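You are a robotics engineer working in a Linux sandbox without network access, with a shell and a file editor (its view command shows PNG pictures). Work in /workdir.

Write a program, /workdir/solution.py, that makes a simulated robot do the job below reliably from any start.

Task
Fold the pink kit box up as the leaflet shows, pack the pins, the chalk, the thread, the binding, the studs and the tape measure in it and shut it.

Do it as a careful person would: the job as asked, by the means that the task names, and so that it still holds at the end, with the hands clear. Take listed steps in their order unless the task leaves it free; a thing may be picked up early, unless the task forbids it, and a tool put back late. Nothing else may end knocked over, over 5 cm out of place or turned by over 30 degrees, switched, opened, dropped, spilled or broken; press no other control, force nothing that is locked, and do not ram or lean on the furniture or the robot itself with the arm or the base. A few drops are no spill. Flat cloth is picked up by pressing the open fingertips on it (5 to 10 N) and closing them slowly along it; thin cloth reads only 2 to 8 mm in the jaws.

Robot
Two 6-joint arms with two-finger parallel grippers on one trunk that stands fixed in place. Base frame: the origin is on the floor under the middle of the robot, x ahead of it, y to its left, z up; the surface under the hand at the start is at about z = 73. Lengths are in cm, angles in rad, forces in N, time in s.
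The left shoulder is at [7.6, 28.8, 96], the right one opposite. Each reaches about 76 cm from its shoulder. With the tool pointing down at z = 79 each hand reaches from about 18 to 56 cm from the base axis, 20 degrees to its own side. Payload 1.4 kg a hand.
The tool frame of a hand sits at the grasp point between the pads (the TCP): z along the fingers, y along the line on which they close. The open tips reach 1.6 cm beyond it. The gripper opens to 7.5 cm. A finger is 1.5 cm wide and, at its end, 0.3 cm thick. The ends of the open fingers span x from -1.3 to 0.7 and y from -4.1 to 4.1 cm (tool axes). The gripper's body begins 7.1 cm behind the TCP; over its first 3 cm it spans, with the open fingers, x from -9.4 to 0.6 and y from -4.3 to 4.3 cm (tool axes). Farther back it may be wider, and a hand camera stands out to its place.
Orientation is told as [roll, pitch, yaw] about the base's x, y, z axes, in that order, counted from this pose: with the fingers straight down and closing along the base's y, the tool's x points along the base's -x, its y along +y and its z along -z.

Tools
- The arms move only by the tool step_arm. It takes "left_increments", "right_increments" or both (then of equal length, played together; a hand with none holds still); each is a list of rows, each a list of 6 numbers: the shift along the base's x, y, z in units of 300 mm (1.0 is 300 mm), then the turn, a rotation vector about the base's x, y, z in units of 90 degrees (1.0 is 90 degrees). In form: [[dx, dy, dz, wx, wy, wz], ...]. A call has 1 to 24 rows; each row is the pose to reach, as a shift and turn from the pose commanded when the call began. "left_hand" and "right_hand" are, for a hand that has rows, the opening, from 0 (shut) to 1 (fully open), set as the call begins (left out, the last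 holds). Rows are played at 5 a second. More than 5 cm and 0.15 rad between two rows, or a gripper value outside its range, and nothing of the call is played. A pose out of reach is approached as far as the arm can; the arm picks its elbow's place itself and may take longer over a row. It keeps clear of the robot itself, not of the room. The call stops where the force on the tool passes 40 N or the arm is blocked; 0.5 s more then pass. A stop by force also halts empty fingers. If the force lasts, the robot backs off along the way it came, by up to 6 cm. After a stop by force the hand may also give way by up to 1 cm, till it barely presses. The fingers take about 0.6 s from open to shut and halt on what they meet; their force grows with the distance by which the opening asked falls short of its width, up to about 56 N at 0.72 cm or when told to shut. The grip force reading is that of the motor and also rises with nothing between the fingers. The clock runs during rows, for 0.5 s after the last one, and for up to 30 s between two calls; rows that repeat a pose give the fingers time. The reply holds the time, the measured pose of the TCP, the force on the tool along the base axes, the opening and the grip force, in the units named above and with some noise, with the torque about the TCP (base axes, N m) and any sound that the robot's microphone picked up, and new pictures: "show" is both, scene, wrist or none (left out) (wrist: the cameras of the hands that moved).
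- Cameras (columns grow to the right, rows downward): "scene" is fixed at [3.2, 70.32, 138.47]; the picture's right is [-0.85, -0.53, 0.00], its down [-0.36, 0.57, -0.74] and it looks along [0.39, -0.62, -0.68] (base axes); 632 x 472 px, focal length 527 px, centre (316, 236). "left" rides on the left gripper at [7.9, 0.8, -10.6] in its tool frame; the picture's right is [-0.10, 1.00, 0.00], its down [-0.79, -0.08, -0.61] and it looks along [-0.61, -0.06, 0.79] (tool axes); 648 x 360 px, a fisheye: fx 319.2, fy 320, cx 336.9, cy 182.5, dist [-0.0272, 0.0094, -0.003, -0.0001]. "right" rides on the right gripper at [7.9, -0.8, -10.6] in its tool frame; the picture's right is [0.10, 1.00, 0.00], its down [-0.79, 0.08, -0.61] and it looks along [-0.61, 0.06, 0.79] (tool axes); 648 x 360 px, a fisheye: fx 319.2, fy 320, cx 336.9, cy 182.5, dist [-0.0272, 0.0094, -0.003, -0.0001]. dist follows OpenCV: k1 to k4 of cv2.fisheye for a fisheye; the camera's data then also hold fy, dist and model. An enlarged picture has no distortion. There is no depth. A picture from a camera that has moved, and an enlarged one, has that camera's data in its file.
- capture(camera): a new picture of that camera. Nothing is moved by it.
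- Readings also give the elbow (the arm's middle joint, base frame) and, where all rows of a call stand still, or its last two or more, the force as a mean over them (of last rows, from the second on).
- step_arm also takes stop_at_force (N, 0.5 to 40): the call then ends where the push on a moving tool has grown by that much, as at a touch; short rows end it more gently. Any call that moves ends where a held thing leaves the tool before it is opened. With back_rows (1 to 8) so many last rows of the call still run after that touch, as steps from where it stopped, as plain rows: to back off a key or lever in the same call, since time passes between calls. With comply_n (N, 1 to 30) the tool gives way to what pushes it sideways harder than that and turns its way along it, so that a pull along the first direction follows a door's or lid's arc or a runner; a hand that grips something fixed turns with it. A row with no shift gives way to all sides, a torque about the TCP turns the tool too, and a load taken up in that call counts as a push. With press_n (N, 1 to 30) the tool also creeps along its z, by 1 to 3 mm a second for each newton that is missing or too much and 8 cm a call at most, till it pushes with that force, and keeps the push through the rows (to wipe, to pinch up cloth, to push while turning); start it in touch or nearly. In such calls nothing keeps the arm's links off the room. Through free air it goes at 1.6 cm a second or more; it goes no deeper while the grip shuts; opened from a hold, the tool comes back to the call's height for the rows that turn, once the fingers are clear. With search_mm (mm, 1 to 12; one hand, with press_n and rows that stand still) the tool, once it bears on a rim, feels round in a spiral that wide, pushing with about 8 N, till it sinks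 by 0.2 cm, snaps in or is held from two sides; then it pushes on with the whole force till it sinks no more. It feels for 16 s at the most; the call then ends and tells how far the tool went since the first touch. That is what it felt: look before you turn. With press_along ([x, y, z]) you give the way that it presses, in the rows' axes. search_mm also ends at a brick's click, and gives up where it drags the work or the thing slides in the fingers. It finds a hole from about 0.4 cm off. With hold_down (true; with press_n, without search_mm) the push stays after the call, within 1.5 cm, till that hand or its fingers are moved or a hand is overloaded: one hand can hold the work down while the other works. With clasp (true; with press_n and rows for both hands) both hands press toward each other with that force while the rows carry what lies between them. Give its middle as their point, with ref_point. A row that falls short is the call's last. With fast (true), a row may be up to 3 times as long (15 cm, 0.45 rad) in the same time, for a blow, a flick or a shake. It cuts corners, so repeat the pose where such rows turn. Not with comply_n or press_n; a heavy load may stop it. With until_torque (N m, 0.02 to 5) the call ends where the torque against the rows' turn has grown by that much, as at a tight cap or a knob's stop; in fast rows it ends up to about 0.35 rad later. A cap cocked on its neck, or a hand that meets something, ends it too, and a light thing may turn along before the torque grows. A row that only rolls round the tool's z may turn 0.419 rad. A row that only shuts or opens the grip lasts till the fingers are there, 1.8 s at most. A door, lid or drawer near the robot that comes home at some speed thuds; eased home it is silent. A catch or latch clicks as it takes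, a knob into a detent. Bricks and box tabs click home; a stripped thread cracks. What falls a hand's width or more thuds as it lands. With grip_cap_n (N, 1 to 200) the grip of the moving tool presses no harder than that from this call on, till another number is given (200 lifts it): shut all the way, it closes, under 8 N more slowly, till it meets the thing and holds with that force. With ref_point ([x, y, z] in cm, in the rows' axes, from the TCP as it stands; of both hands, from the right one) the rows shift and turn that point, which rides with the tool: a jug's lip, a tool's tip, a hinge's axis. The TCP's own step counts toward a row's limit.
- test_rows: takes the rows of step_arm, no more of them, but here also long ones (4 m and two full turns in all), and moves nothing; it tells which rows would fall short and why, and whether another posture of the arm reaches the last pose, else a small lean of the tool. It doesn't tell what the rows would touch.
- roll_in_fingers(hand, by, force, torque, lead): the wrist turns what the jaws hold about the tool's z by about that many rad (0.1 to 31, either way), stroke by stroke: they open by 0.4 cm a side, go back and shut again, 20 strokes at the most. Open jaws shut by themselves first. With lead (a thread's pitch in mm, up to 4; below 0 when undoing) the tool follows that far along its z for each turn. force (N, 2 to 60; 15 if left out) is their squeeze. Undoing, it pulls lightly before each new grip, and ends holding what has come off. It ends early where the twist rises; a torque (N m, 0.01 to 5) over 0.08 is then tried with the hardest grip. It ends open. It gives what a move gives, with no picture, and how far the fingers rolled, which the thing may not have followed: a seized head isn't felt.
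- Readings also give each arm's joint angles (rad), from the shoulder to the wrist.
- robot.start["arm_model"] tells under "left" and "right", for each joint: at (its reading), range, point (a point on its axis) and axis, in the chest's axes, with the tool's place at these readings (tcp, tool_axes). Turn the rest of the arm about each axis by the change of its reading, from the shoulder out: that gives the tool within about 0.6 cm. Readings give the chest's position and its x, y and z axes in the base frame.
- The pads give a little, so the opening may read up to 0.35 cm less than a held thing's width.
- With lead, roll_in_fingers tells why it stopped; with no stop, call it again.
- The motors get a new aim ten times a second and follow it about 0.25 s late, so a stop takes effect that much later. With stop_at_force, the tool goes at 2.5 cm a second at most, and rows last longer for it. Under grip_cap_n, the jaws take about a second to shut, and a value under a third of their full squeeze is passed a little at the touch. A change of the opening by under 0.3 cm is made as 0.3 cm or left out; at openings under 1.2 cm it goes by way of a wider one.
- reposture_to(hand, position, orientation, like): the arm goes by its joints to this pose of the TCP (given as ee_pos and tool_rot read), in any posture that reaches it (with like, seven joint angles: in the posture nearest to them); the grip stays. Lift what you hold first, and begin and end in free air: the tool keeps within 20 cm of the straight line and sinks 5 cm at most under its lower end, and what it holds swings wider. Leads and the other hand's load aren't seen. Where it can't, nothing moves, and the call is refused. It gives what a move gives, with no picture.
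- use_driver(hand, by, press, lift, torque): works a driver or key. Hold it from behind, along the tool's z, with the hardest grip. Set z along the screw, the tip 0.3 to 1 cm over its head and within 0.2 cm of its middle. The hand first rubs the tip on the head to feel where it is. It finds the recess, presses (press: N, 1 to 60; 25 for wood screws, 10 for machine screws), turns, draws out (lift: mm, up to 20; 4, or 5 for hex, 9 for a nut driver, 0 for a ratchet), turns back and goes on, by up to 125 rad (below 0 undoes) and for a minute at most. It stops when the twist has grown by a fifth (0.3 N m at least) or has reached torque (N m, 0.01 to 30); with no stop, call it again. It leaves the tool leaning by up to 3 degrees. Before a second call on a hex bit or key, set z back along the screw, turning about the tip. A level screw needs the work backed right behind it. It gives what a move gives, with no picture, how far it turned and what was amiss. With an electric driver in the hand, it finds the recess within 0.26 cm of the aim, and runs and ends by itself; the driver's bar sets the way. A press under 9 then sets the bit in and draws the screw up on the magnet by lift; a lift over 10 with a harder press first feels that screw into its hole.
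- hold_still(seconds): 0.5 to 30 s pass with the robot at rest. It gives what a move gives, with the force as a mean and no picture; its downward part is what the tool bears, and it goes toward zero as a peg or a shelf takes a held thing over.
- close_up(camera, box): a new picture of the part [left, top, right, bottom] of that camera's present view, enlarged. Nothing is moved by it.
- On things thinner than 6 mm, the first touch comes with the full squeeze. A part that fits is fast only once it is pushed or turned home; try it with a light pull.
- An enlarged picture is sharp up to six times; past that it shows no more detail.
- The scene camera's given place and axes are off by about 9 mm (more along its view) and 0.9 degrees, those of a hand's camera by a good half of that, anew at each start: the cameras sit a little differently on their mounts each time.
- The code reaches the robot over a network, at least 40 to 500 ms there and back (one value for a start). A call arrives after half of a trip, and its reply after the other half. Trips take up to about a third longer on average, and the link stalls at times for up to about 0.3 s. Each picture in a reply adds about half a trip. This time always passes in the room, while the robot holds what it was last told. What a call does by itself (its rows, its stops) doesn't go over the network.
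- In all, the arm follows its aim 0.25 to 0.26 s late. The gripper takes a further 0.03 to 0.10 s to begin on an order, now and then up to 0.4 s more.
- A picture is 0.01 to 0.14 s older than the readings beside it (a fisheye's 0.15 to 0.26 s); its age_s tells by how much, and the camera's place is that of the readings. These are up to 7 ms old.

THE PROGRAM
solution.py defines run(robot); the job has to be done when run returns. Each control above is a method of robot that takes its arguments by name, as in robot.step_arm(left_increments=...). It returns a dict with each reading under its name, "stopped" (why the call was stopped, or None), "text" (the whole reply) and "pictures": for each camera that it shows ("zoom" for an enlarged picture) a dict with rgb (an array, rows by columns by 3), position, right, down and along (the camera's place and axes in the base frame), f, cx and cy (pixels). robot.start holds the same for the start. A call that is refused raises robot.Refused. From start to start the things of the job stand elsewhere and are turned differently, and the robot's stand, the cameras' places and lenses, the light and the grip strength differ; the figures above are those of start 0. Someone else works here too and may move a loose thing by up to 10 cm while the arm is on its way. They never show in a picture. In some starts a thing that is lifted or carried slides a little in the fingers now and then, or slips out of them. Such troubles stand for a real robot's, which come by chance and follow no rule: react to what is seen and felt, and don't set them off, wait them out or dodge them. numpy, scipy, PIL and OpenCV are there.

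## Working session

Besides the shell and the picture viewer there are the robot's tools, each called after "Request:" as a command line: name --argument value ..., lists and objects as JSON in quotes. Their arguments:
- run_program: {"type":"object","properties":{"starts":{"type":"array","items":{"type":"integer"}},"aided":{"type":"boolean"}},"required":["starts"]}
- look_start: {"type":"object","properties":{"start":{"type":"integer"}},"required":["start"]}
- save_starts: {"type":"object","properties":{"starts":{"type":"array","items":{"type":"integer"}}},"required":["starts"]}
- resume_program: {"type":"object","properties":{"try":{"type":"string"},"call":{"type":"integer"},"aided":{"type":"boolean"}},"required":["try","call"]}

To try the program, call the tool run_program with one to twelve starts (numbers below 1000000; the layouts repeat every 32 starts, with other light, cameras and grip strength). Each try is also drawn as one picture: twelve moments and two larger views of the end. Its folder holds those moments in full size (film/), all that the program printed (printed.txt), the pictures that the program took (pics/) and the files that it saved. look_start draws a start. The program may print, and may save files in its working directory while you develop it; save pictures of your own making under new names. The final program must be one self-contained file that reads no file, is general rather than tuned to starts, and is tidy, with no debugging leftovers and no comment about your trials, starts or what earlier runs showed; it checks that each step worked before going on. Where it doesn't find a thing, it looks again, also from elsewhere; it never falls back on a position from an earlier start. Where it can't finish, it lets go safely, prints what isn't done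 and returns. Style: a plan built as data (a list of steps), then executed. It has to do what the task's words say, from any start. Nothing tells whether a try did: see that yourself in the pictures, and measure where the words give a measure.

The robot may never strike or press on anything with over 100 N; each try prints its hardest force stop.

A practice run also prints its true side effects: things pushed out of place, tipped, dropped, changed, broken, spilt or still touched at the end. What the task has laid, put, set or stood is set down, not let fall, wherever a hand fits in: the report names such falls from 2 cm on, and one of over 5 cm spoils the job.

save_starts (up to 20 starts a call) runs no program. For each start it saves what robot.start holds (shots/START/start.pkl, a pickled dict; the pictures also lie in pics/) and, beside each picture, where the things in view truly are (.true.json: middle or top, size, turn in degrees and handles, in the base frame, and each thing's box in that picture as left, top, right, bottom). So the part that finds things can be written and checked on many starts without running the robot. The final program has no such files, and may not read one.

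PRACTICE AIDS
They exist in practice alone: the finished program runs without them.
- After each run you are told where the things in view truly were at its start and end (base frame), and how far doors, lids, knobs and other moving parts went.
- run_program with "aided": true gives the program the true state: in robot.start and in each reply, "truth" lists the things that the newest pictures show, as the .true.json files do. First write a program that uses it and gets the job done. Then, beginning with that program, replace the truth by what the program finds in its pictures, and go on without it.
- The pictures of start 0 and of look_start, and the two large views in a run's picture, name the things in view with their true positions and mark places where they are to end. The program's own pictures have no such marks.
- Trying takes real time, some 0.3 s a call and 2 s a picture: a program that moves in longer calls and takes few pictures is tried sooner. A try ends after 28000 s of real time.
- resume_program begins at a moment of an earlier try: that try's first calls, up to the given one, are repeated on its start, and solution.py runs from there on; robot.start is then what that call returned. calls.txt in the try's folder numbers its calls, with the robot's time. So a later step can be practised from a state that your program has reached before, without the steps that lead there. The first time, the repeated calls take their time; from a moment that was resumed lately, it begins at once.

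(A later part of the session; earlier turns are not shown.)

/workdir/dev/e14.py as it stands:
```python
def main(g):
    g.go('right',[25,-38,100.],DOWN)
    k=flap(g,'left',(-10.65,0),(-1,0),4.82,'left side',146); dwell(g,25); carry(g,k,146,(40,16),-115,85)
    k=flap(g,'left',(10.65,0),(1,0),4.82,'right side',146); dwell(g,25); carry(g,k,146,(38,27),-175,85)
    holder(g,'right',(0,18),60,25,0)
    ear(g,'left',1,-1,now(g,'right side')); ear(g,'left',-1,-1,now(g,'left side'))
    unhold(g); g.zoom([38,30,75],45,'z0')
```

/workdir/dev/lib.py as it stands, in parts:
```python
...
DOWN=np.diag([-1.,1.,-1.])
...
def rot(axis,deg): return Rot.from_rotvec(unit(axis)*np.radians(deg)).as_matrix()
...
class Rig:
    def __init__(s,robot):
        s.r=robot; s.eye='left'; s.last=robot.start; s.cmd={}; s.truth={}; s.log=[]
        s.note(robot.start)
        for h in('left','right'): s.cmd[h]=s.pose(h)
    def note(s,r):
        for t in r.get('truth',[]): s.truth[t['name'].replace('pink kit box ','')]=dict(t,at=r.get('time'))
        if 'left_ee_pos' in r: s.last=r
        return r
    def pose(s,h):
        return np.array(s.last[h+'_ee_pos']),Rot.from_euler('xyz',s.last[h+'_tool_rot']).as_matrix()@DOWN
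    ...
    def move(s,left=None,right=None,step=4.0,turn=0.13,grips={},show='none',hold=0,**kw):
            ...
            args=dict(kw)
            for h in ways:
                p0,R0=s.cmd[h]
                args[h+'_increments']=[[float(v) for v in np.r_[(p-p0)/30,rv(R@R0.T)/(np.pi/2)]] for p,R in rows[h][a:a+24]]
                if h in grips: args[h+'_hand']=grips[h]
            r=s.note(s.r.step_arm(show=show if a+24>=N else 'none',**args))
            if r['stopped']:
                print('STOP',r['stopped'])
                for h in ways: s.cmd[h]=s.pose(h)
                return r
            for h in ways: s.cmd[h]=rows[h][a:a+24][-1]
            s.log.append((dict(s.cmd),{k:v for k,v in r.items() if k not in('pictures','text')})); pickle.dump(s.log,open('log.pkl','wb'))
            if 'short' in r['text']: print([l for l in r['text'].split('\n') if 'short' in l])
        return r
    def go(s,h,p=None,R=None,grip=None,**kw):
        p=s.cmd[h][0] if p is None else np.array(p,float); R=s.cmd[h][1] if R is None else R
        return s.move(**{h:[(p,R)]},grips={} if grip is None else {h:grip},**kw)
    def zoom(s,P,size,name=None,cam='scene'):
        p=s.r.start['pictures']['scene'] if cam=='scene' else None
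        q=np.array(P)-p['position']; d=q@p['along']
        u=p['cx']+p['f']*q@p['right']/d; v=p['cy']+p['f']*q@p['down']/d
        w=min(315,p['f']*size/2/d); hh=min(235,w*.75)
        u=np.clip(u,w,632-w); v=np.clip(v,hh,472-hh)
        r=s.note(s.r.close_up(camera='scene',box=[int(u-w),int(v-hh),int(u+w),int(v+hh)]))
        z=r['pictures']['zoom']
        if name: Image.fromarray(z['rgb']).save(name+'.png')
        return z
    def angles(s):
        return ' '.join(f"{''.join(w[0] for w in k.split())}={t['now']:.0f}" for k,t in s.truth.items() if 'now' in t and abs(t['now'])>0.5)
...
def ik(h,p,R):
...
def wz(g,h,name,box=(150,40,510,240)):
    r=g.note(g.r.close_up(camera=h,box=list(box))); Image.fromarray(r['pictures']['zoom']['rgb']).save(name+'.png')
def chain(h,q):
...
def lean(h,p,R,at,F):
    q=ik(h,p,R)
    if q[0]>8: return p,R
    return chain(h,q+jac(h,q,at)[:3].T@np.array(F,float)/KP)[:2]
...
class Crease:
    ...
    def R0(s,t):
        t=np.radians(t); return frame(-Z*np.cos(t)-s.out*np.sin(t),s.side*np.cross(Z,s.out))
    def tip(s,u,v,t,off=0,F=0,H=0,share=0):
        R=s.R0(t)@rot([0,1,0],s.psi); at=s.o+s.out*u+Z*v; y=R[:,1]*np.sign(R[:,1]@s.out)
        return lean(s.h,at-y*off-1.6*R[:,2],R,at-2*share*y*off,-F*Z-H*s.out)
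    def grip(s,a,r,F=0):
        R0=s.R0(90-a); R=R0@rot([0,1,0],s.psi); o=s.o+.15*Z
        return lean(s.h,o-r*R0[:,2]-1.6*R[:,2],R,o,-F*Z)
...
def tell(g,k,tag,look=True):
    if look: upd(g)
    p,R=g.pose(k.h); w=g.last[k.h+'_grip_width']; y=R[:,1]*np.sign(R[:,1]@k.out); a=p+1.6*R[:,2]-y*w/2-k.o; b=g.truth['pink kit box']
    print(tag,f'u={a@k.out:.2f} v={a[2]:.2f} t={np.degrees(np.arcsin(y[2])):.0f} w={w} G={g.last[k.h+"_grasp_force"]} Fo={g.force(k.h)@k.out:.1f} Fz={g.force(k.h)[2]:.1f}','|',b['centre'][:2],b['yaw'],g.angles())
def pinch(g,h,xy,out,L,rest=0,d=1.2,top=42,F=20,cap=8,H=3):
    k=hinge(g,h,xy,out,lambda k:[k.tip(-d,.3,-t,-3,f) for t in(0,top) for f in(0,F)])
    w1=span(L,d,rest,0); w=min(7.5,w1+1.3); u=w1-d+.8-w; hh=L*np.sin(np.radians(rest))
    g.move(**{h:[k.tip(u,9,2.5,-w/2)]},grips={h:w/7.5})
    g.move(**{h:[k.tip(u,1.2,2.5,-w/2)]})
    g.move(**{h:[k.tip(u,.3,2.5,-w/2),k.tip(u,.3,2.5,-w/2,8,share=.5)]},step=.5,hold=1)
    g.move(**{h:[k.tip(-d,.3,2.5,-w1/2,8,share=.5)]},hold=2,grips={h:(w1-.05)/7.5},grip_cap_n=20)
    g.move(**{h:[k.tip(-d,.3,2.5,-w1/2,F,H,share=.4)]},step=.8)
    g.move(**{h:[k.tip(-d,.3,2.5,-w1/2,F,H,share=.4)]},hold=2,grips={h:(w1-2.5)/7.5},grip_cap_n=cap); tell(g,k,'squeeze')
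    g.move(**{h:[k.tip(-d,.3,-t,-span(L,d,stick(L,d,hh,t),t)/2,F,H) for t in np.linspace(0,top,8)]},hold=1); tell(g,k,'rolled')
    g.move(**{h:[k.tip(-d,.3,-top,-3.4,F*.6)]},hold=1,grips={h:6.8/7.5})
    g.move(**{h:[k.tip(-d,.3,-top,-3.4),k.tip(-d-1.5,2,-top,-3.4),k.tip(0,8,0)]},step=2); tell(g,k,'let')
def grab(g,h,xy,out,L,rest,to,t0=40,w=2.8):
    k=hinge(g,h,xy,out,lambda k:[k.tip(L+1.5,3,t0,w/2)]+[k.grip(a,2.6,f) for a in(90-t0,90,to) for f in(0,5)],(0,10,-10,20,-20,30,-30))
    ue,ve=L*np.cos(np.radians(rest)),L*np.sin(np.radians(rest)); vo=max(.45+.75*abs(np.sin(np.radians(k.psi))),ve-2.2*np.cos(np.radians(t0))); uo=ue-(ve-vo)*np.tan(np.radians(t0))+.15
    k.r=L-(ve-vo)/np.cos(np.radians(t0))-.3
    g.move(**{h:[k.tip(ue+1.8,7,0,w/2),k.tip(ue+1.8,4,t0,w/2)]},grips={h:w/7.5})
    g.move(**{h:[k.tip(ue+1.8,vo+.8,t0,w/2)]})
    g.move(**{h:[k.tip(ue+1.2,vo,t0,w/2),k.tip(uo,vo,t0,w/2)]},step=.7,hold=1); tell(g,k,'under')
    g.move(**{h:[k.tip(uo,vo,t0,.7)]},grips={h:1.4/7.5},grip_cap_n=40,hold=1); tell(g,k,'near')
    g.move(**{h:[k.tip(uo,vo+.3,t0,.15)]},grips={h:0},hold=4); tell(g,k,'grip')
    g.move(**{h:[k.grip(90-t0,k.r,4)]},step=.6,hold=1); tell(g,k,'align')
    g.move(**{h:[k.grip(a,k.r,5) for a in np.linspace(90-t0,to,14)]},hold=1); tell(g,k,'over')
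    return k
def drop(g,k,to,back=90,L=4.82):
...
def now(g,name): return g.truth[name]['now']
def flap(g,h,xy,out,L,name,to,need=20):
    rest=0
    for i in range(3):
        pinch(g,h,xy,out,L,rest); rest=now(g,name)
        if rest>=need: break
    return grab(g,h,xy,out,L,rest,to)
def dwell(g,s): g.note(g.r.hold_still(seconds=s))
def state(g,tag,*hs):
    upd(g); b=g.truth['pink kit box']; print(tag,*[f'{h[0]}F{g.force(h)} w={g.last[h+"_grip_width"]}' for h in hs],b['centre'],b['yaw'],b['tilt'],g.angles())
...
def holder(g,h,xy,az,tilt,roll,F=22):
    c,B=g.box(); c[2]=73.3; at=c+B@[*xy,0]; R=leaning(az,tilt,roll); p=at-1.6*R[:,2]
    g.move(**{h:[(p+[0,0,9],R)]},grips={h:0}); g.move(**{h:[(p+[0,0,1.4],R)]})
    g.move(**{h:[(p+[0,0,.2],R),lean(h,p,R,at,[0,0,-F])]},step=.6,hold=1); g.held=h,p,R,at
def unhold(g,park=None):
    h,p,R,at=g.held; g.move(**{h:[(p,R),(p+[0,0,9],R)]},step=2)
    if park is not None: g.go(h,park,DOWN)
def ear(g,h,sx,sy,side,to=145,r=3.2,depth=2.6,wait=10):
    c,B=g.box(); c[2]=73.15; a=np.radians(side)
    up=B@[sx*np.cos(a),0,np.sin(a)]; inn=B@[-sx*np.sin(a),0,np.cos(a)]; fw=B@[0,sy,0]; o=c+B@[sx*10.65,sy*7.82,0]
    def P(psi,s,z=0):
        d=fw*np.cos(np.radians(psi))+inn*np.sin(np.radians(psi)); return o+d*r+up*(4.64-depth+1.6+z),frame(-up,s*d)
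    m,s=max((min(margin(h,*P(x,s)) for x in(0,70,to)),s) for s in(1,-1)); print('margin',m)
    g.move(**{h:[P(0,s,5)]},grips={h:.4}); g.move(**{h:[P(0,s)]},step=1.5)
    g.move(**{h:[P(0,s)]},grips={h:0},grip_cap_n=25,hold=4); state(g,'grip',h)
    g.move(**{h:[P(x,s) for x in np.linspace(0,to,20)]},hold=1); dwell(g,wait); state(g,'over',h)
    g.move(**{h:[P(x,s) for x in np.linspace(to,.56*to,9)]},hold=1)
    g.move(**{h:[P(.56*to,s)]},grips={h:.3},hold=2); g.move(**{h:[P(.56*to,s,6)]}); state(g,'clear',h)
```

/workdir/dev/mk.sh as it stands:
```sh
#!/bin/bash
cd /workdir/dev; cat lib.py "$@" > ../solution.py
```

```bash
cd /workdir/dev; tail -8 ../runs/027*/calls.txt; cat >> lib.py <<'EOF'
def fly(g,h,pose,grip=None):
    q0,q1=ik(h,*g.cmd[h]),ik(h,*pose); n=int(abs(q1-q0).max()/.1)+1
    g.move(**{h:[chain(h,q0+(q1-q0)*s)[:2] for s in np.linspace(0,1,n+1)[1:]]},grips={} if grip is None else {h:grip})
EOF
python3 - <<'EOF'
s=open('lib.py').read()
s=s.replace("g.move(**{h:[P(0,s,5)]},grips={h:.4})","fly(g,h,P(0,s,5),.4)")
s=s.replace("g.move(**{h:[k.tip(u,9,2.5,-w/2)]},grips={h:w/7.5})","fly(g,h,k.tip(u,9,2.5,-w/2),w/7.5)")
s=s.replace("g.move(**{h:[k.tip(ue+1.8,7,0,w/2),k.tip(ue+1.8,4,t0,w/2)]},grips={h:w/7.5})","fly(g,h,k.tip(ue+1.8,8,0,w/2),w/7.5); g.move(**{h:[k.tip(ue+1.8,4,t0,w/2)]})")
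s=s.replace("g.move(**{h:[(p+[0,0,9],R)]},grips={h:0}); g.move(**{h:[(p+[0,0,1.4],R)]})","fly(g,h,(p+[0,0,9],R),0); g.move(**{h:[(p+[0,0,1.4],R)]})")
s=s.replace("def main","def main")
s+='''
def wake(g):
    for c in('left','right','scene'): g.note(g.r.capture(camera=c))
    g.note(g.r.hold_still(seconds=.5))
    for h in('left','right'): g.cmd[h]=g.pose(h)
'''
s=s.replace("        for h in('left','right'): s.cmd[h]=s.pose(h)\n    def note","        if 'left_ee_pos' not in robot.start: s.note(robot.hold_still(seconds=.5))\n        for h in('left','right'): s.cmd[h]=s.pose(h)\n    def note")
s=s.replace("p=s.r.start['pictures']['scene'] if cam=='scene' else None","p=s.r.capture(camera='scene')['pictures']['scene']")
open('lib.py','w').write(s)
EOF
cat > e15.py <<'EOF'
def main(g):
    wake(g); print(g.angles())
    holder(g,'right',(0,18),60,25,0)
    ear(g,'left',1,-1,86); ear(g,'left',-1,-1,80)
    unhold(g); g.zoom([38,30,75],45,'z0')
EOF
./mk.sh e15.py
```

```text
98 198.5 s step_arm
99 199.7 s step_arm
100 200.8 s step_arm
101 200.9 s capture
102 204.1 s step_arm
103 205.2 s step_arm
104 210.6 s step_arm
105 211.7 s step_arm
```

Request:
resume_program --try "027_start28" --call 101 --aided true

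```text
start 28: the program ran to its end; ended at 296 s after 36 calls; force stops 1, the hardest at 40 N; side effects: none; picture: runs/028_start28/film.png
truly, at the start (base frame, cm): pink kit box middle [32.7, 8.0, 73.1], turned -87.0 degrees; pins middle [40.3, -15.1, 74.8], turned -32.0 degrees; pink kit box inside top [32.9, 8.1, 73.3], turned -87.0 degrees; chalk middle [42.8, -28.0, 74.7], turned -42.0 degrees; thread middle [29.7, -29.7, 74.8], turned -28.0 degrees; binding middle [37.5, -35.3, 74.8], turned -39.0 degrees; studs middle [48.1, -20.7, 74.8], turned -36.0 degrees; tape measure middle [35.2, -22.5, 74.8], turned -36.0 degrees; pink kit box front wall middle [22.2, 7.4, 73.1], turned to -0.0 degrees (shut 90.0, open 0.0); pink kit box right front ear middle [22.8, -5.6, 73.1], turned to -0.0 degrees (shut 90.0, open 0.0); small work board middle [38.9, -25.2, 73.4], turned -36.0 degrees; pink kit box right side middle [33.5, -5.0, 73.1], turned to 0.0 degrees (shut 90.0, open 0.0); pink kit box wall top middle [19.4, 7.3, 73.1], turned to -0.0 degrees (shut 90.0, open 0.0); pink kit box inner wall middle [16.7, 7.1, 73.1], turned to -0.0 degrees (shut 90.0, open 0.0); pink kit box back wall middle [43.3, 8.7, 73.1], turned to -0.0 degrees (shut 90.0, open 0.0); pink kit box right back ear middle [44.0, -4.4, 73.1], turned to 0.0 degrees (shut 90.0, open 0.0)
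truly, at the end (base frame, cm): pink kit box middle [38.9, 25.2, 73.2], turned -167.0 degrees; pins middle [40.3, -15.1, 74.8], turned -32.0 degrees; pink kit box inside top [38.9, 25.0, 73.3], turned -167.0 degrees; thread middle [29.7, -29.7, 74.8], turned -28.0 degrees; studs middle [48.1, -20.8, 74.8], turned -36.0 degrees; tape measure middle [35.2, -22.5, 74.8], turned -36.0 degrees; pink kit box left front ear middle [45.5, 35.8, 76.4], turned to 71.5 degrees (shut 90.0, open 0.0); pink kit box left side middle [50.1, 27.8, 75.4], turned to 69.2 degrees (shut 90.0, open 0.0); pink kit box front wall middle [36.4, 35.5, 73.2], turned to 0.7 degrees (shut 90.0, open 0.0); pink kit box wall top middle [35.8, 38.1, 73.2], turned to 0.0 degrees (shut 90.0, open 0.0); pink kit box inner wall middle [35.2, 40.7, 73.2], turned to -0.0 degrees (shut 90.0, open 0.0); pink kit box left back ear middle [52.7, 17.7, 75.3], turned to -5.5 degrees (shut 90.0, open 0.0); pink kit box back wall middle [41.3, 14.9, 73.2], turned to -0.2 degrees (shut 90.0, open 0.0); pink kit box right front ear middle [29.3, 31.3, 75.7], turned to 82.1 degrees (shut 90.0, open 0.0); pink kit box lid middle [43.7, 5.1, 73.1], turned to 0.2 degrees (shut 90.0, open 0.0); pink kit box right back ear middle [30.4, 12.4, 75.5], turned to -7.9 degrees (shut 90.0, open 0.0)
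truly, parts that move: pink kit box front wall turns from 90 (shut) to 0 (open) degrees: -0 at the start, -0 to 2.2 on the way, 0.7 at the end; pink kit box right front ear turns from 90 (shut) to 0 (open) degrees: -0 at the start, -18.8 to 144.2 on the way, 82.1 at the end; pink kit box right side turns from 90 (shut) to 0 (open) degrees: 0 at the start, 0 to 144.3 on the way, 86.4 at the end; pink kit box wall top turns from 90 (shut) to 0 (open) degrees: -0 at the start, -0 to -0 on the way, 0 at the end; pink kit box inner wall turns from 90 (shut) to 0 (open) degrees: -0 at the start, -0 to -0 on the way, -0 at the end; pink kit box back wall turns from 90 (shut) to 0 (open) degrees: -0 at the start, -1.4 to 0.3 on the way, -0.2 at the end; pink kit box right back ear turns from 90 (shut) to 0 (open) degrees: 0 at the start, -19.2 to 0.1 on the way, -7.9 at the end; pink kit box left front ear turns from 90 (shut) to 0 (open) degrees: -0 at the start, -16.3 to 120.5 on the way, 71.5 at the end
rs=86 rfe=-8 rbe=-8 fw=1
margin 0.445688020609476
grip lF[-0.48 -0.02  0.67] w=0.24 [37.7, 26.7, 73.2] -175.0 0 rs=87 rbe=-8 fw=1
over lF[1.   2.33 0.48] w=0.24 [37.7, 26.7, 73.2] -175.0 0 rs=86 rfe=144 rbe=-8 fw=1 bw=-1 l=1
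clear lF[-1.2  0.5 -2. ] w=2.24 [37.7, 26.7, 73.2] -175.0 0 rs=86 rfe=82 rbe=-8 fw=1
margin 0.42014904910433626
grip lF[-3.27 -0.03  0.17] w=0.24 [37.7, 26.7, 73.2] -175.0 0 rs=86 rfe=82 rbe=-8 fw=1 ls=79
STOP stopped in row 15 (right hand): the force on the tool passed its limit at 40 N (the readings are from after the stop); the commanded pose is now the measured one
over lF[2.61 0.48 0.17] w=0.25 [37.4, 26.1, 73.2] -170.0 0 rs=86 rfe=82 rbe=-8 fw=1 lfe=120 ls=70
clear lF[-7.8 -0.7 -0.1] w=2.24 [38.9, 25.2, 73.2] -167.0 0 rs=86 rfe=82 rbe=-8 fw=1 lfe=72 ls=69
```

```bash
cd /workdir/dev; cat > t1.py <<'EOF'
from lib import *
import glob,sys
d=sorted(glob.glob('/workdir/runs/*'))[-1]
log=pickle.load(open(d+'/log.pkl','rb')); h=sys.argv[1]
for cmd,r in eval('log['+(sys.argv[2] if len(sys.argv)>2 else ':')+']'):
    p=np.array(r[h+'_ee_pos']);R=Rot.from_euler('xyz',r[h+'_tool_rot']).as_matrix()@DOWN; w=r[h+'_grip_width']
    print(r['time'],'tip',p+1.6*R[:,2],'z',R[:,2],'cmd',cmd[h][0],np.array(r[h+'_wrist_force']),w)
EOF
python3 t1.py right
```

```text
207.6 tip [39.31  8.87 82.36] z [ 0.21  0.36 -0.91] cmd [38.93  8.18 83.75] [-4.9 -5.5 -0.4] 0.0
208.6 tip [39.48  9.27 74.94] z [ 0.22  0.37 -0.9 ] cmd [38.93  8.18 76.15] [-0.2  1.3  1. ] 0.0
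214.0 tip [38.97  8.53 73.26] z [ 0.2   0.34 -0.92] cmd [32.71  0.78 67.32] [-1.4 -1.  20. ] 0.0
215.0 tip [38.73  8.42 73.09] z [ 0.19  0.34 -0.92] cmd [32.41  0.43 66.96] [ 0.8  1.8 21.4] 0.0
220.5 tip [38.73  8.42 73.09] z [ 0.19  0.34 -0.92] cmd [32.41  0.43 66.96] [ 1.1  1.3 20.7] 0.0
225.9 tip [38.73  8.42 73.09] z [ 0.19  0.34 -0.92] cmd [32.41  0.43 66.96] [ 1.2  0.6 21.2] 0.0
227.5 tip [38.73  8.42 73.09] z [ 0.19  0.34 -0.92] cmd [32.41  0.43 66.96] [ 1.8  1.5 20.8] 0.0
230.1 tip [38.73  8.42 73.09] z [ 0.19  0.34 -0.92] cmd [32.41  0.43 66.96] [ 0.7  0.7 20.3] 0.0
235.7 tip [38.73  8.41 73.09] z [ 0.2   0.34 -0.92] cmd [32.41  0.43 66.96] [ 0.9  0.9 21.5] 0.0
239.5 tip [38.73  8.41 73.09] z [ 0.2   0.34 -0.92] cmd [32.41  0.43 66.96] [ 0.2  1.4 21. ] 0.0
254.4 tip [38.74  8.42 73.09] z [ 0.2   0.34 -0.92] cmd [32.41  0.43 66.96] [ 0.6  1.2 20.7] 0.0
255.8 tip [38.74  8.42 73.09] z [ 0.2   0.34 -0.92] cmd [32.41  0.43 66.96] [ 1.1  0.6 20.9] 0.0
256.8 tip [38.75  8.42 73.09] z [ 0.2   0.34 -0.92] cmd [32.41  0.43 66.96] [ 1.1  0.  20.8] 0.0
261.0 tip [38.74  8.42 73.09] z [ 0.2   0.34 -0.92] cmd [32.41  0.43 66.96] [ 1.4  1.2 21. ] 0.0
262.4 tip [38.74  8.42 73.09] z [ 0.2   0.34 -0.92] cmd [32.41  0.43 66.96] [ 0.7  0.8 20.7] 0.0
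265.0 tip [38.74  8.42 73.09] z [ 0.2   0.34 -0.92] cmd [32.41  0.43 66.96] [ 1.3  1.2 21.8] 0.0
270.6 tip [38.74  8.42 73.09] z [ 0.2   0.34 -0.92] cmd [32.41  0.43 66.96] [ 0.8  0.8 21.2] 0.0
289.4 tip [39.61  8.82 73.75] z [ 0.23  0.35 -0.91] cmd [32.41  0.43 66.96] [0.6 0.3 1.1] 0.0
291.1 tip [39.61  8.82 73.75] z [ 0.23  0.35 -0.91] cmd [32.41  0.43 66.96] [0.7 0.3 1. ] 0.0
292.1 tip [39.61  8.82 73.75] z [ 0.23  0.35 -0.91] cmd [32.41  0.43 66.96] [-1.1 -0.2  0.9] 0.0
295.2 tip [45.5  16.42 89.42] z [ 0.38  0.57 -0.73] cmd [38.93  8.18 83.75] [-2.3 -3.7 -1.5] 0.0
```

View /workdir/runs/028_start28/film.png

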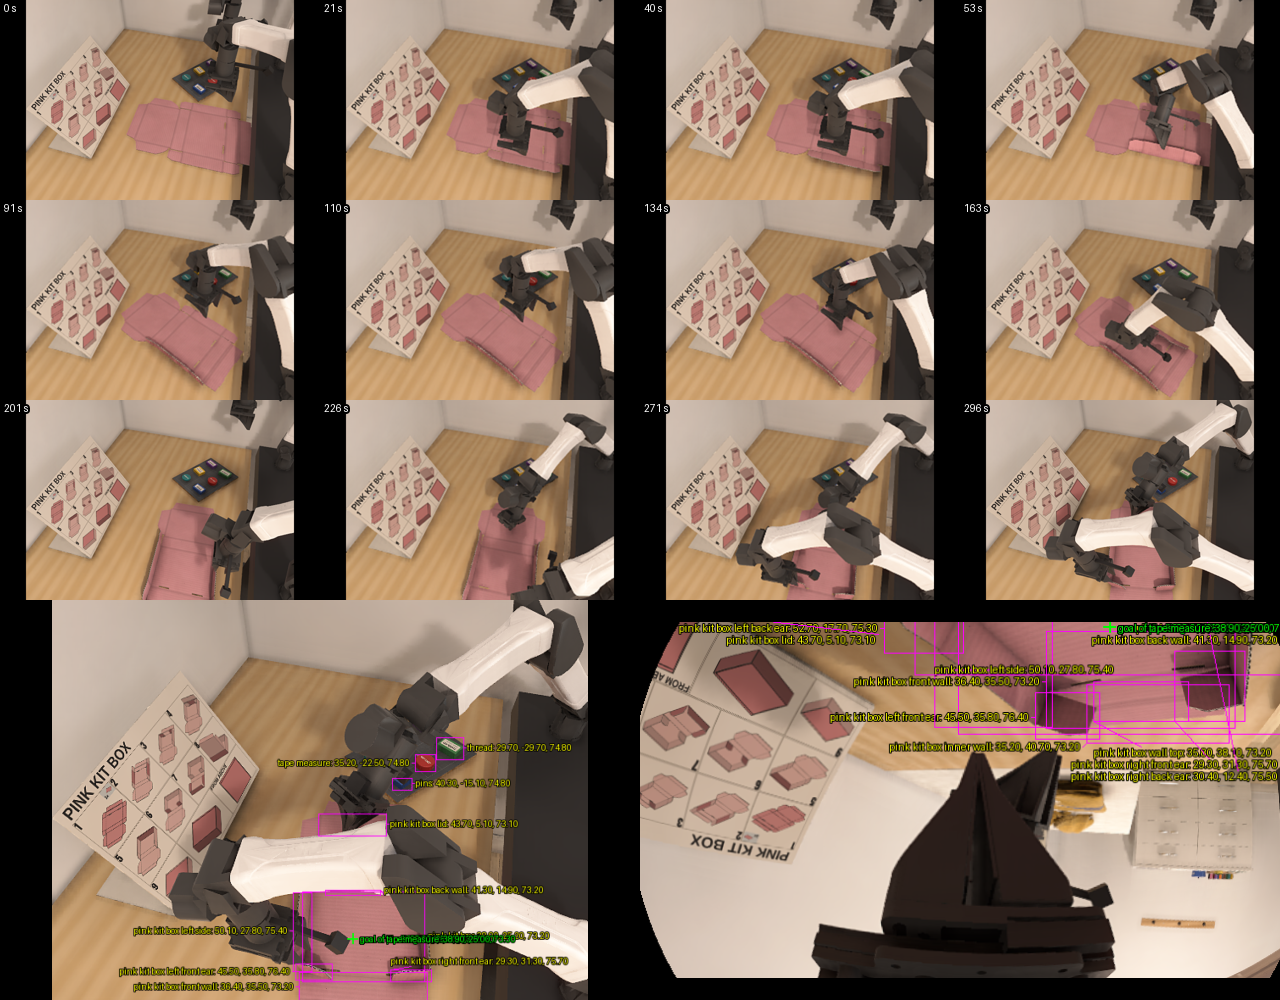

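```bash
cd /workdir/dev
python3 - <<'EOF'
s=open('lib.py').read()
s=s.replace("for h in ways: s.cmd[h]=s.pose(h)\n                return r","for h in('left','right'): s.cmd[h]=s.pose(h)\n                raise Quit")
s=s.replace("    g.move(**{h:[k.grip(a,k.r,5) for a in np.linspace(90-t0,to,14)]},hold=1); tell(g,k,'over')\n    return k","    if to>90-t0: g.move(**{h:[k.grip(a,k.r,5) for a in np.linspace(90-t0,to,14)]},hold=1); tell(g,k,'over')\n    return k")
s=s.replace("def flap(g,h,xy,out,L,name,to,need=20):","def flap(g,h,xy,out,L,name,to,need=20,d=1.2):").replace("pinch(g,h,xy,out,L,rest); rest=now(g,name)","pinch(g,h,xy,out,L,rest,d); rest=sum(now(g,n) for n in name.split('+'))")
s+='''
def e2(a): a=np.radians(a); return np.array([np.cos(a),np.sin(a)])
def at2(k,uv,t,off=0,F=(0,0)):
    R=k.R0(t)@rot([0,1,0],k.psi); at=k.o+k.out*uv[0]+Z*uv[1]; y=R[:,1]*np.sign(R[:,1]@k.out)
    return lean(k.h,at-y*off-1.6*R[:,2],R,at,k.out*F[0]+Z*F[1])
def raise_front(g,k):
    h=k.h; k.o=k.o-k.out*5.48
    def W(phi,a,f): return at2(k,np.array([0,.15])+4.82*e2(phi)+.66*e2((phi+a)/2)+k.r*e2(a),90-a,0,f*e2(phi+90))
    g.move(**{h:[W(phi,a,f) for phi,a,f in zip(np.linspace(0,90,12),np.linspace(50,100,12),[0,3]+[5]*10)]},hold=2); state(g,'raised',h); dwell(g,8); state(g,'held',h)
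    g.move(**{h:[W(phi,a,f) for phi,a,f in zip(np.linspace(90,52,6),np.linspace(100,72,6),np.linspace(5,0,6))]},hold=1)
    g.move(**{h:[W(52,72,0)]},grips={h:.4},hold=2); p,R=g.cmd[h]; g.go(h,p-5*R[:,2]); state(g,'let',h)
def roll_over(g,k):
    h=k.h; w=4.3; k.psi=0
    def T(b,f=6,r=3.3): return at2(k,np.array([0,4.97])+.66*e2(90+b/2)+r*e2(90+b)+.3*e2(b)+[.15,0],0,-w/2,f*e2(180+b))
    g.move(**{h:[at2(k,(7.5,13),0,-w/2),at2(k,(7.5,7.2),0,-w/2)]},grips={h:w/7.5})
    g.move(**{h:[at2(k,(4.5,7.4),0,-w/2),at2(k,(2,8.3),0,-w/2,(-2,0)),T(0,3)]},step=1,hold=1); state(g,'push',h)
    for bs in((15,30,45),(60,75,90)):
        g.move(**{h:[T(b) for b in bs]},step=.8,hold=1); tell(g,k,'b%d'%bs[-1])
    g.move(**{h:[at2(k,(-3.8,v),0,-w/2,(0,-f)) for v,f in((4.5,6),(3,5),(1.4,0))]},step=.6,hold=1); tell(g,k,'down'); wz(g,h,'z1')
    for w in(3,2,1.4):
        r=g.move(**{h:[at2(k,(.3,1.4),0,w/2)]},grips={h:w/7.5},grip_cap_n=200,hold=2); tell(g,k,'close'); print(r.get('sound'),[l for l in r['text'].split('\\n') if 'click' in l or 'sound' in l])
    r=g.move(**{h:[at2(k,(.2,1.4),0,.5)]},grips={h:0},hold=4); tell(g,k,'shut'); print([l for l in r['text'].split('\\n') if 'click' in l or 'sound' in l])
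    g.move(**{h:[at2(k,(.2,1.4),0,.5)]},grips={h:.4},hold=2); g.go(h,g.cmd[h][0]+7*Z); tell(g,k,'done'); wz(g,h,'z2')
'''
open('lib.py','w').write(s)
EOF
cat > e15.py <<'EOF'
def main(g):
    wake(g); print(g.angles())
    holder(g,'right',(0,18),60,25,0,14)
    ear(g,'left',1,-1,86); ear(g,'left',-1,-1,80)
    unhold(g); print('EARS DONE',g.last['time'])
    k=flap(g,'left',(0,-13.64),(0,-1),4.62,'inner wall+wall top',50,d=.4); print('GRABBED',g.last['time'])
    holder(g,'right',(1,5),65,42,0,20)
    raise_front(g,k); roll_over(g,k); unhold(g)
EOF
./mk.sh e15.py
```

```text
(no output)
```

Request:
resume_program --try "027_start28" --call 101 --aided true

```text
start 28: the program ran to its end; ended at 333 s after 72 calls; force stops 1, the hardest at 45 N; side effects: kit box right front ear is still touched; picture: runs/029_start28/film.png
truly, at the start (base frame, cm): pink kit box middle [32.7, 8.0, 73.1], turned -87.0 degrees; pins middle [40.3, -15.1, 74.8], turned -32.0 degrees; pink kit box inside top [32.9, 8.1, 73.3], turned -87.0 degrees; chalk middle [42.8, -28.0, 74.7], turned -42.0 degrees; thread middle [29.7, -29.7, 74.8], turned -28.0 degrees; binding middle [37.5, -35.3, 74.8], turned -39.0 degrees; studs middle [48.1, -20.7, 74.8], turned -36.0 degrees; tape measure middle [35.2, -22.5, 74.8], turned -36.0 degrees; pink kit box front wall middle [22.2, 7.4, 73.1], turned to -0.0 degrees (shut 90.0, open 0.0); pink kit box right front ear middle [22.8, -5.6, 73.1], turned to -0.0 degrees (shut 90.0, open 0.0); small work board middle [38.9, -25.2, 73.4], turned -36.0 degrees; pink kit box right side middle [33.5, -5.0, 73.1], turned to 0.0 degrees (shut 90.0, open 0.0); pink kit box wall top middle [19.4, 7.3, 73.1], turned to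 -0.0 degrees (shut 90.0, open 0.0); pink kit box inner wall middle [16.7, 7.1, 73.1], turned to -0.0 degrees (shut 90.0, open 0.0); pink kit box back wall middle [43.3, 8.7, 73.1], turned to -0.0 degrees (shut 90.0, open 0.0); pink kit box right back ear middle [44.0, -4.4, 73.1], turned to 0.0 degrees (shut 90.0, open 0.0)
truly, at the end (base frame, cm): pink kit box middle [36.5, 30.8, 73.2], turned -174.0 degrees; pink kit box inside top [36.6, 30.7, 73.3], turned -174.0 degrees; thread middle [29.7, -29.8, 74.8], turned -28.0 degrees; pink kit box right front ear middle [22.6, 40.1, 74.1], turned to -1.7 degrees (shut 90.0, open 0.0); pink kit box lid middle [38.8, 10.3, 73.2], turned to 0.1 degrees (shut 90.0, open 0.0); pink kit box lid flap middle [39.9, 0.8, 73.1], turned to 0.0 degrees (shut 90.0, open 0.0); pink kit box right lid wing middle [26.9, 8.7, 73.2], turned to 0.7 degrees (shut 90.0, open 0.0); pink kit box inner wall middle [34.8, 46.7, 73.2], turned to -0.0 degrees (shut 90.0, open 0.0); pink kit box back wall middle [37.7, 20.3, 73.2], turned to -0.2 degrees (shut 90.0, open 0.0); pink kit box wall top middle [35.1, 44.1, 73.2], turned to 0.0 degrees (shut 90.0, open 0.0); pink kit box right side middle [23.8, 29.4, 74.2], turned to 24.6 degrees (shut 90.0, open 0.0); pink kit box left lid wing middle [50.8, 11.3, 73.2], turned to 0.2 degrees (shut 90.0, open 0.0); pink kit box front wall middle [35.4, 41.3, 73.2], turned to 0.2 degrees (shut 90.0, open 0.0); pink kit box left back ear middle [49.0, 21.6, 75.5], turned to -5.5 degrees (shut 90.0, open 0.0); pink kit box right back ear middle [24.9, 18.9, 74.1], turned to -2.0 degrees (shut 90.0, open 0.0); pink kit box left side middle [47.6, 32.1, 75.5], turned to 79.8 degrees (shut 90.0, open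 0.0)
truly, parts that move: pink kit box front wall turns from 90 (shut) to 0 (open) degrees: -0 at the start, -0 to 1 on the way, 0.2 at the end; pink kit box right front ear turns from 90 (shut) to 0 (open) degrees: -0 at the start, -62.3 to -0 on the way, -1.7 at the end; pink kit box right side turns from 90 (shut) to 0 (open) degrees: 0 at the start, 0 to 142.8 on the way, 24.6 at the end; pink kit box wall top turns from 90 (shut) to 0 (open) degrees: -0 at the start, -0 to -0 on the way, 0 at the end; pink kit box inner wall turns from 90 (shut) to 0 (open) degrees: -0 at the start, -0 to -0 on the way, -0 at the end; pink kit box back wall turns from 90 (shut) to 0 (open) degrees: -0 at the start, -1 to 0.9 on the way, -0.2 at the end; pink kit box right back ear turns from 90 (shut) to 0 (open) degrees: 0 at the start, -14.4 to 0 on the way, -2 at the end; pink kit box right lid wing turns from 90 (shut) to 0 (open) degrees: 0 at the start, 0 to 0.7 on the way, 0.7 at the end
] w=0.0 [37.8, 26.7, 73.1] -175.0 0 rs=86 rfe=-8 rbe=-8
clear lF[-0.4  0.7 -2.7] w=2.2 [37.8, 26.7, 73.1] -175.0 0 rs=86 rfe=-8 rbe=-8 lbe=-6
EARS DONE 286.0
margin 0.81 1 0
["left hand out of reach, approached as far as the arm can: row 3 (row 3: the arm would meet the robot's body; short by 0.6 cm and 0.017 rad)"]
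squeeze u=-5.27 v=0.98 t=-2 w=2.54 G=0.2 Fo=0.3 Fz=2.8 | [37.7, 26.8] -171.0 rs=90 rfe=-35 rbe=-8 fw=1 lbe=-6
rolled u=-8.44 v=1.88 t=27 w=2.9 G=10.8 Fo=10.1 Fz=27.8 | [38.2, 25.0] -165.0 rs=123 rfe=-62 rbe=-8 lbe=-6
let u=-7.36 v=11.17 t=5 w=6.8 G=0.1 Fo=-1.3 Fz=-1.4 | [36.1, 26.9] -165.0 rs=86 rfe=-22 rbe=-8 lbe=-6
margin 0.83 1 0
squeeze u=-2.76 v=1.43 t=-1 w=2.51 G=0.1 Fo=0.6 Fz=-0.1 | [36.1, 26.6] -164.0 rs=85 rfe=-31 rbe=-8 lbe=-6
rolled u=-3.51 v=3.87 t=31 w=2.39 G=0.1 Fo=2.8 Fz=25.1 | [36.2, 26.3] -164.0 rs=89 rfe=-30 rbe=-8 lbe=-6
["left hand out of reach, approached as far as the arm can: row 6 (row 6: the arm would meet the robot's body; short by 0.5 cm and 0.105 rad)"]
let u=-4.01 v=7.18 t=31 w=6.84 G=0.1 Fo=-2.9 Fz=-2.0 | [35.6, 26.8] -161.0 rs=76 rfe=-18 rbe=-8 lbe=-6
margin 0.84 1 0
["left hand out of reach, approached as far as the arm can: row 1 (row 1: the arm would meet the robot's body; short by 1.4 cm and 0.035 rad)"]
["left hand out of reach, approached as far as the arm can: row 3 (row 3: the arm would meet the robot's body; short by 0.4 cm and 0.0 rad)"]
["left hand out of reach, approached as far as the arm can: row 1 (row 1: the arm would meet the robot's body; short by 0.5 cm and 0.017 rad)"]
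squeeze u=-1.64 v=0.53 t=29 w=2.67 G=0.1 Fo=-4.0 Fz=8.3 | [38.7, 27.5] -166.0 rs=12 rfe=-1 rbe=-1 rlw=1 lbe=-6
["left hand out of reach, approached as far as the arm can: row 1 (row 1: the arm would meet the robot's body; short by 0.3 cm and 0.07 rad)"]
rolled u=-1.63 v=0.54 t=29 w=2.68 G=0.0 Fo=-2.7 Fz=6.9 | [38.7, 27.5] -166.0 rs=12 rfe=-1 rbe=-1 rlw=1 lbe=-6
["left hand out of reach, approached as far as the arm can: row 1 (row 1: the arm would meet the robot's body; short by 1.0 cm and 0.035 rad)"]
let u=0.90 v=1.69 t=33 w=6.8 G=0.1 Fo=-1.9 Fz=-1.4 | [36.7, 29.2] -167.0 rs=14 rfe=-1 rbe=-1 rlw=1 lbe=-6
margin 0.36 1 0
["left hand out of reach, approached as far as the arm can: row 5 (row 5: the arm would meet the robot's body; short by 0.4 cm and 0.07 rad)"]
STOP stopped in row 1 (left hand): the force on the tool passed its limit at 45 N (the readings are from after the stop); the commanded pose is now the measured one
QUIT
```

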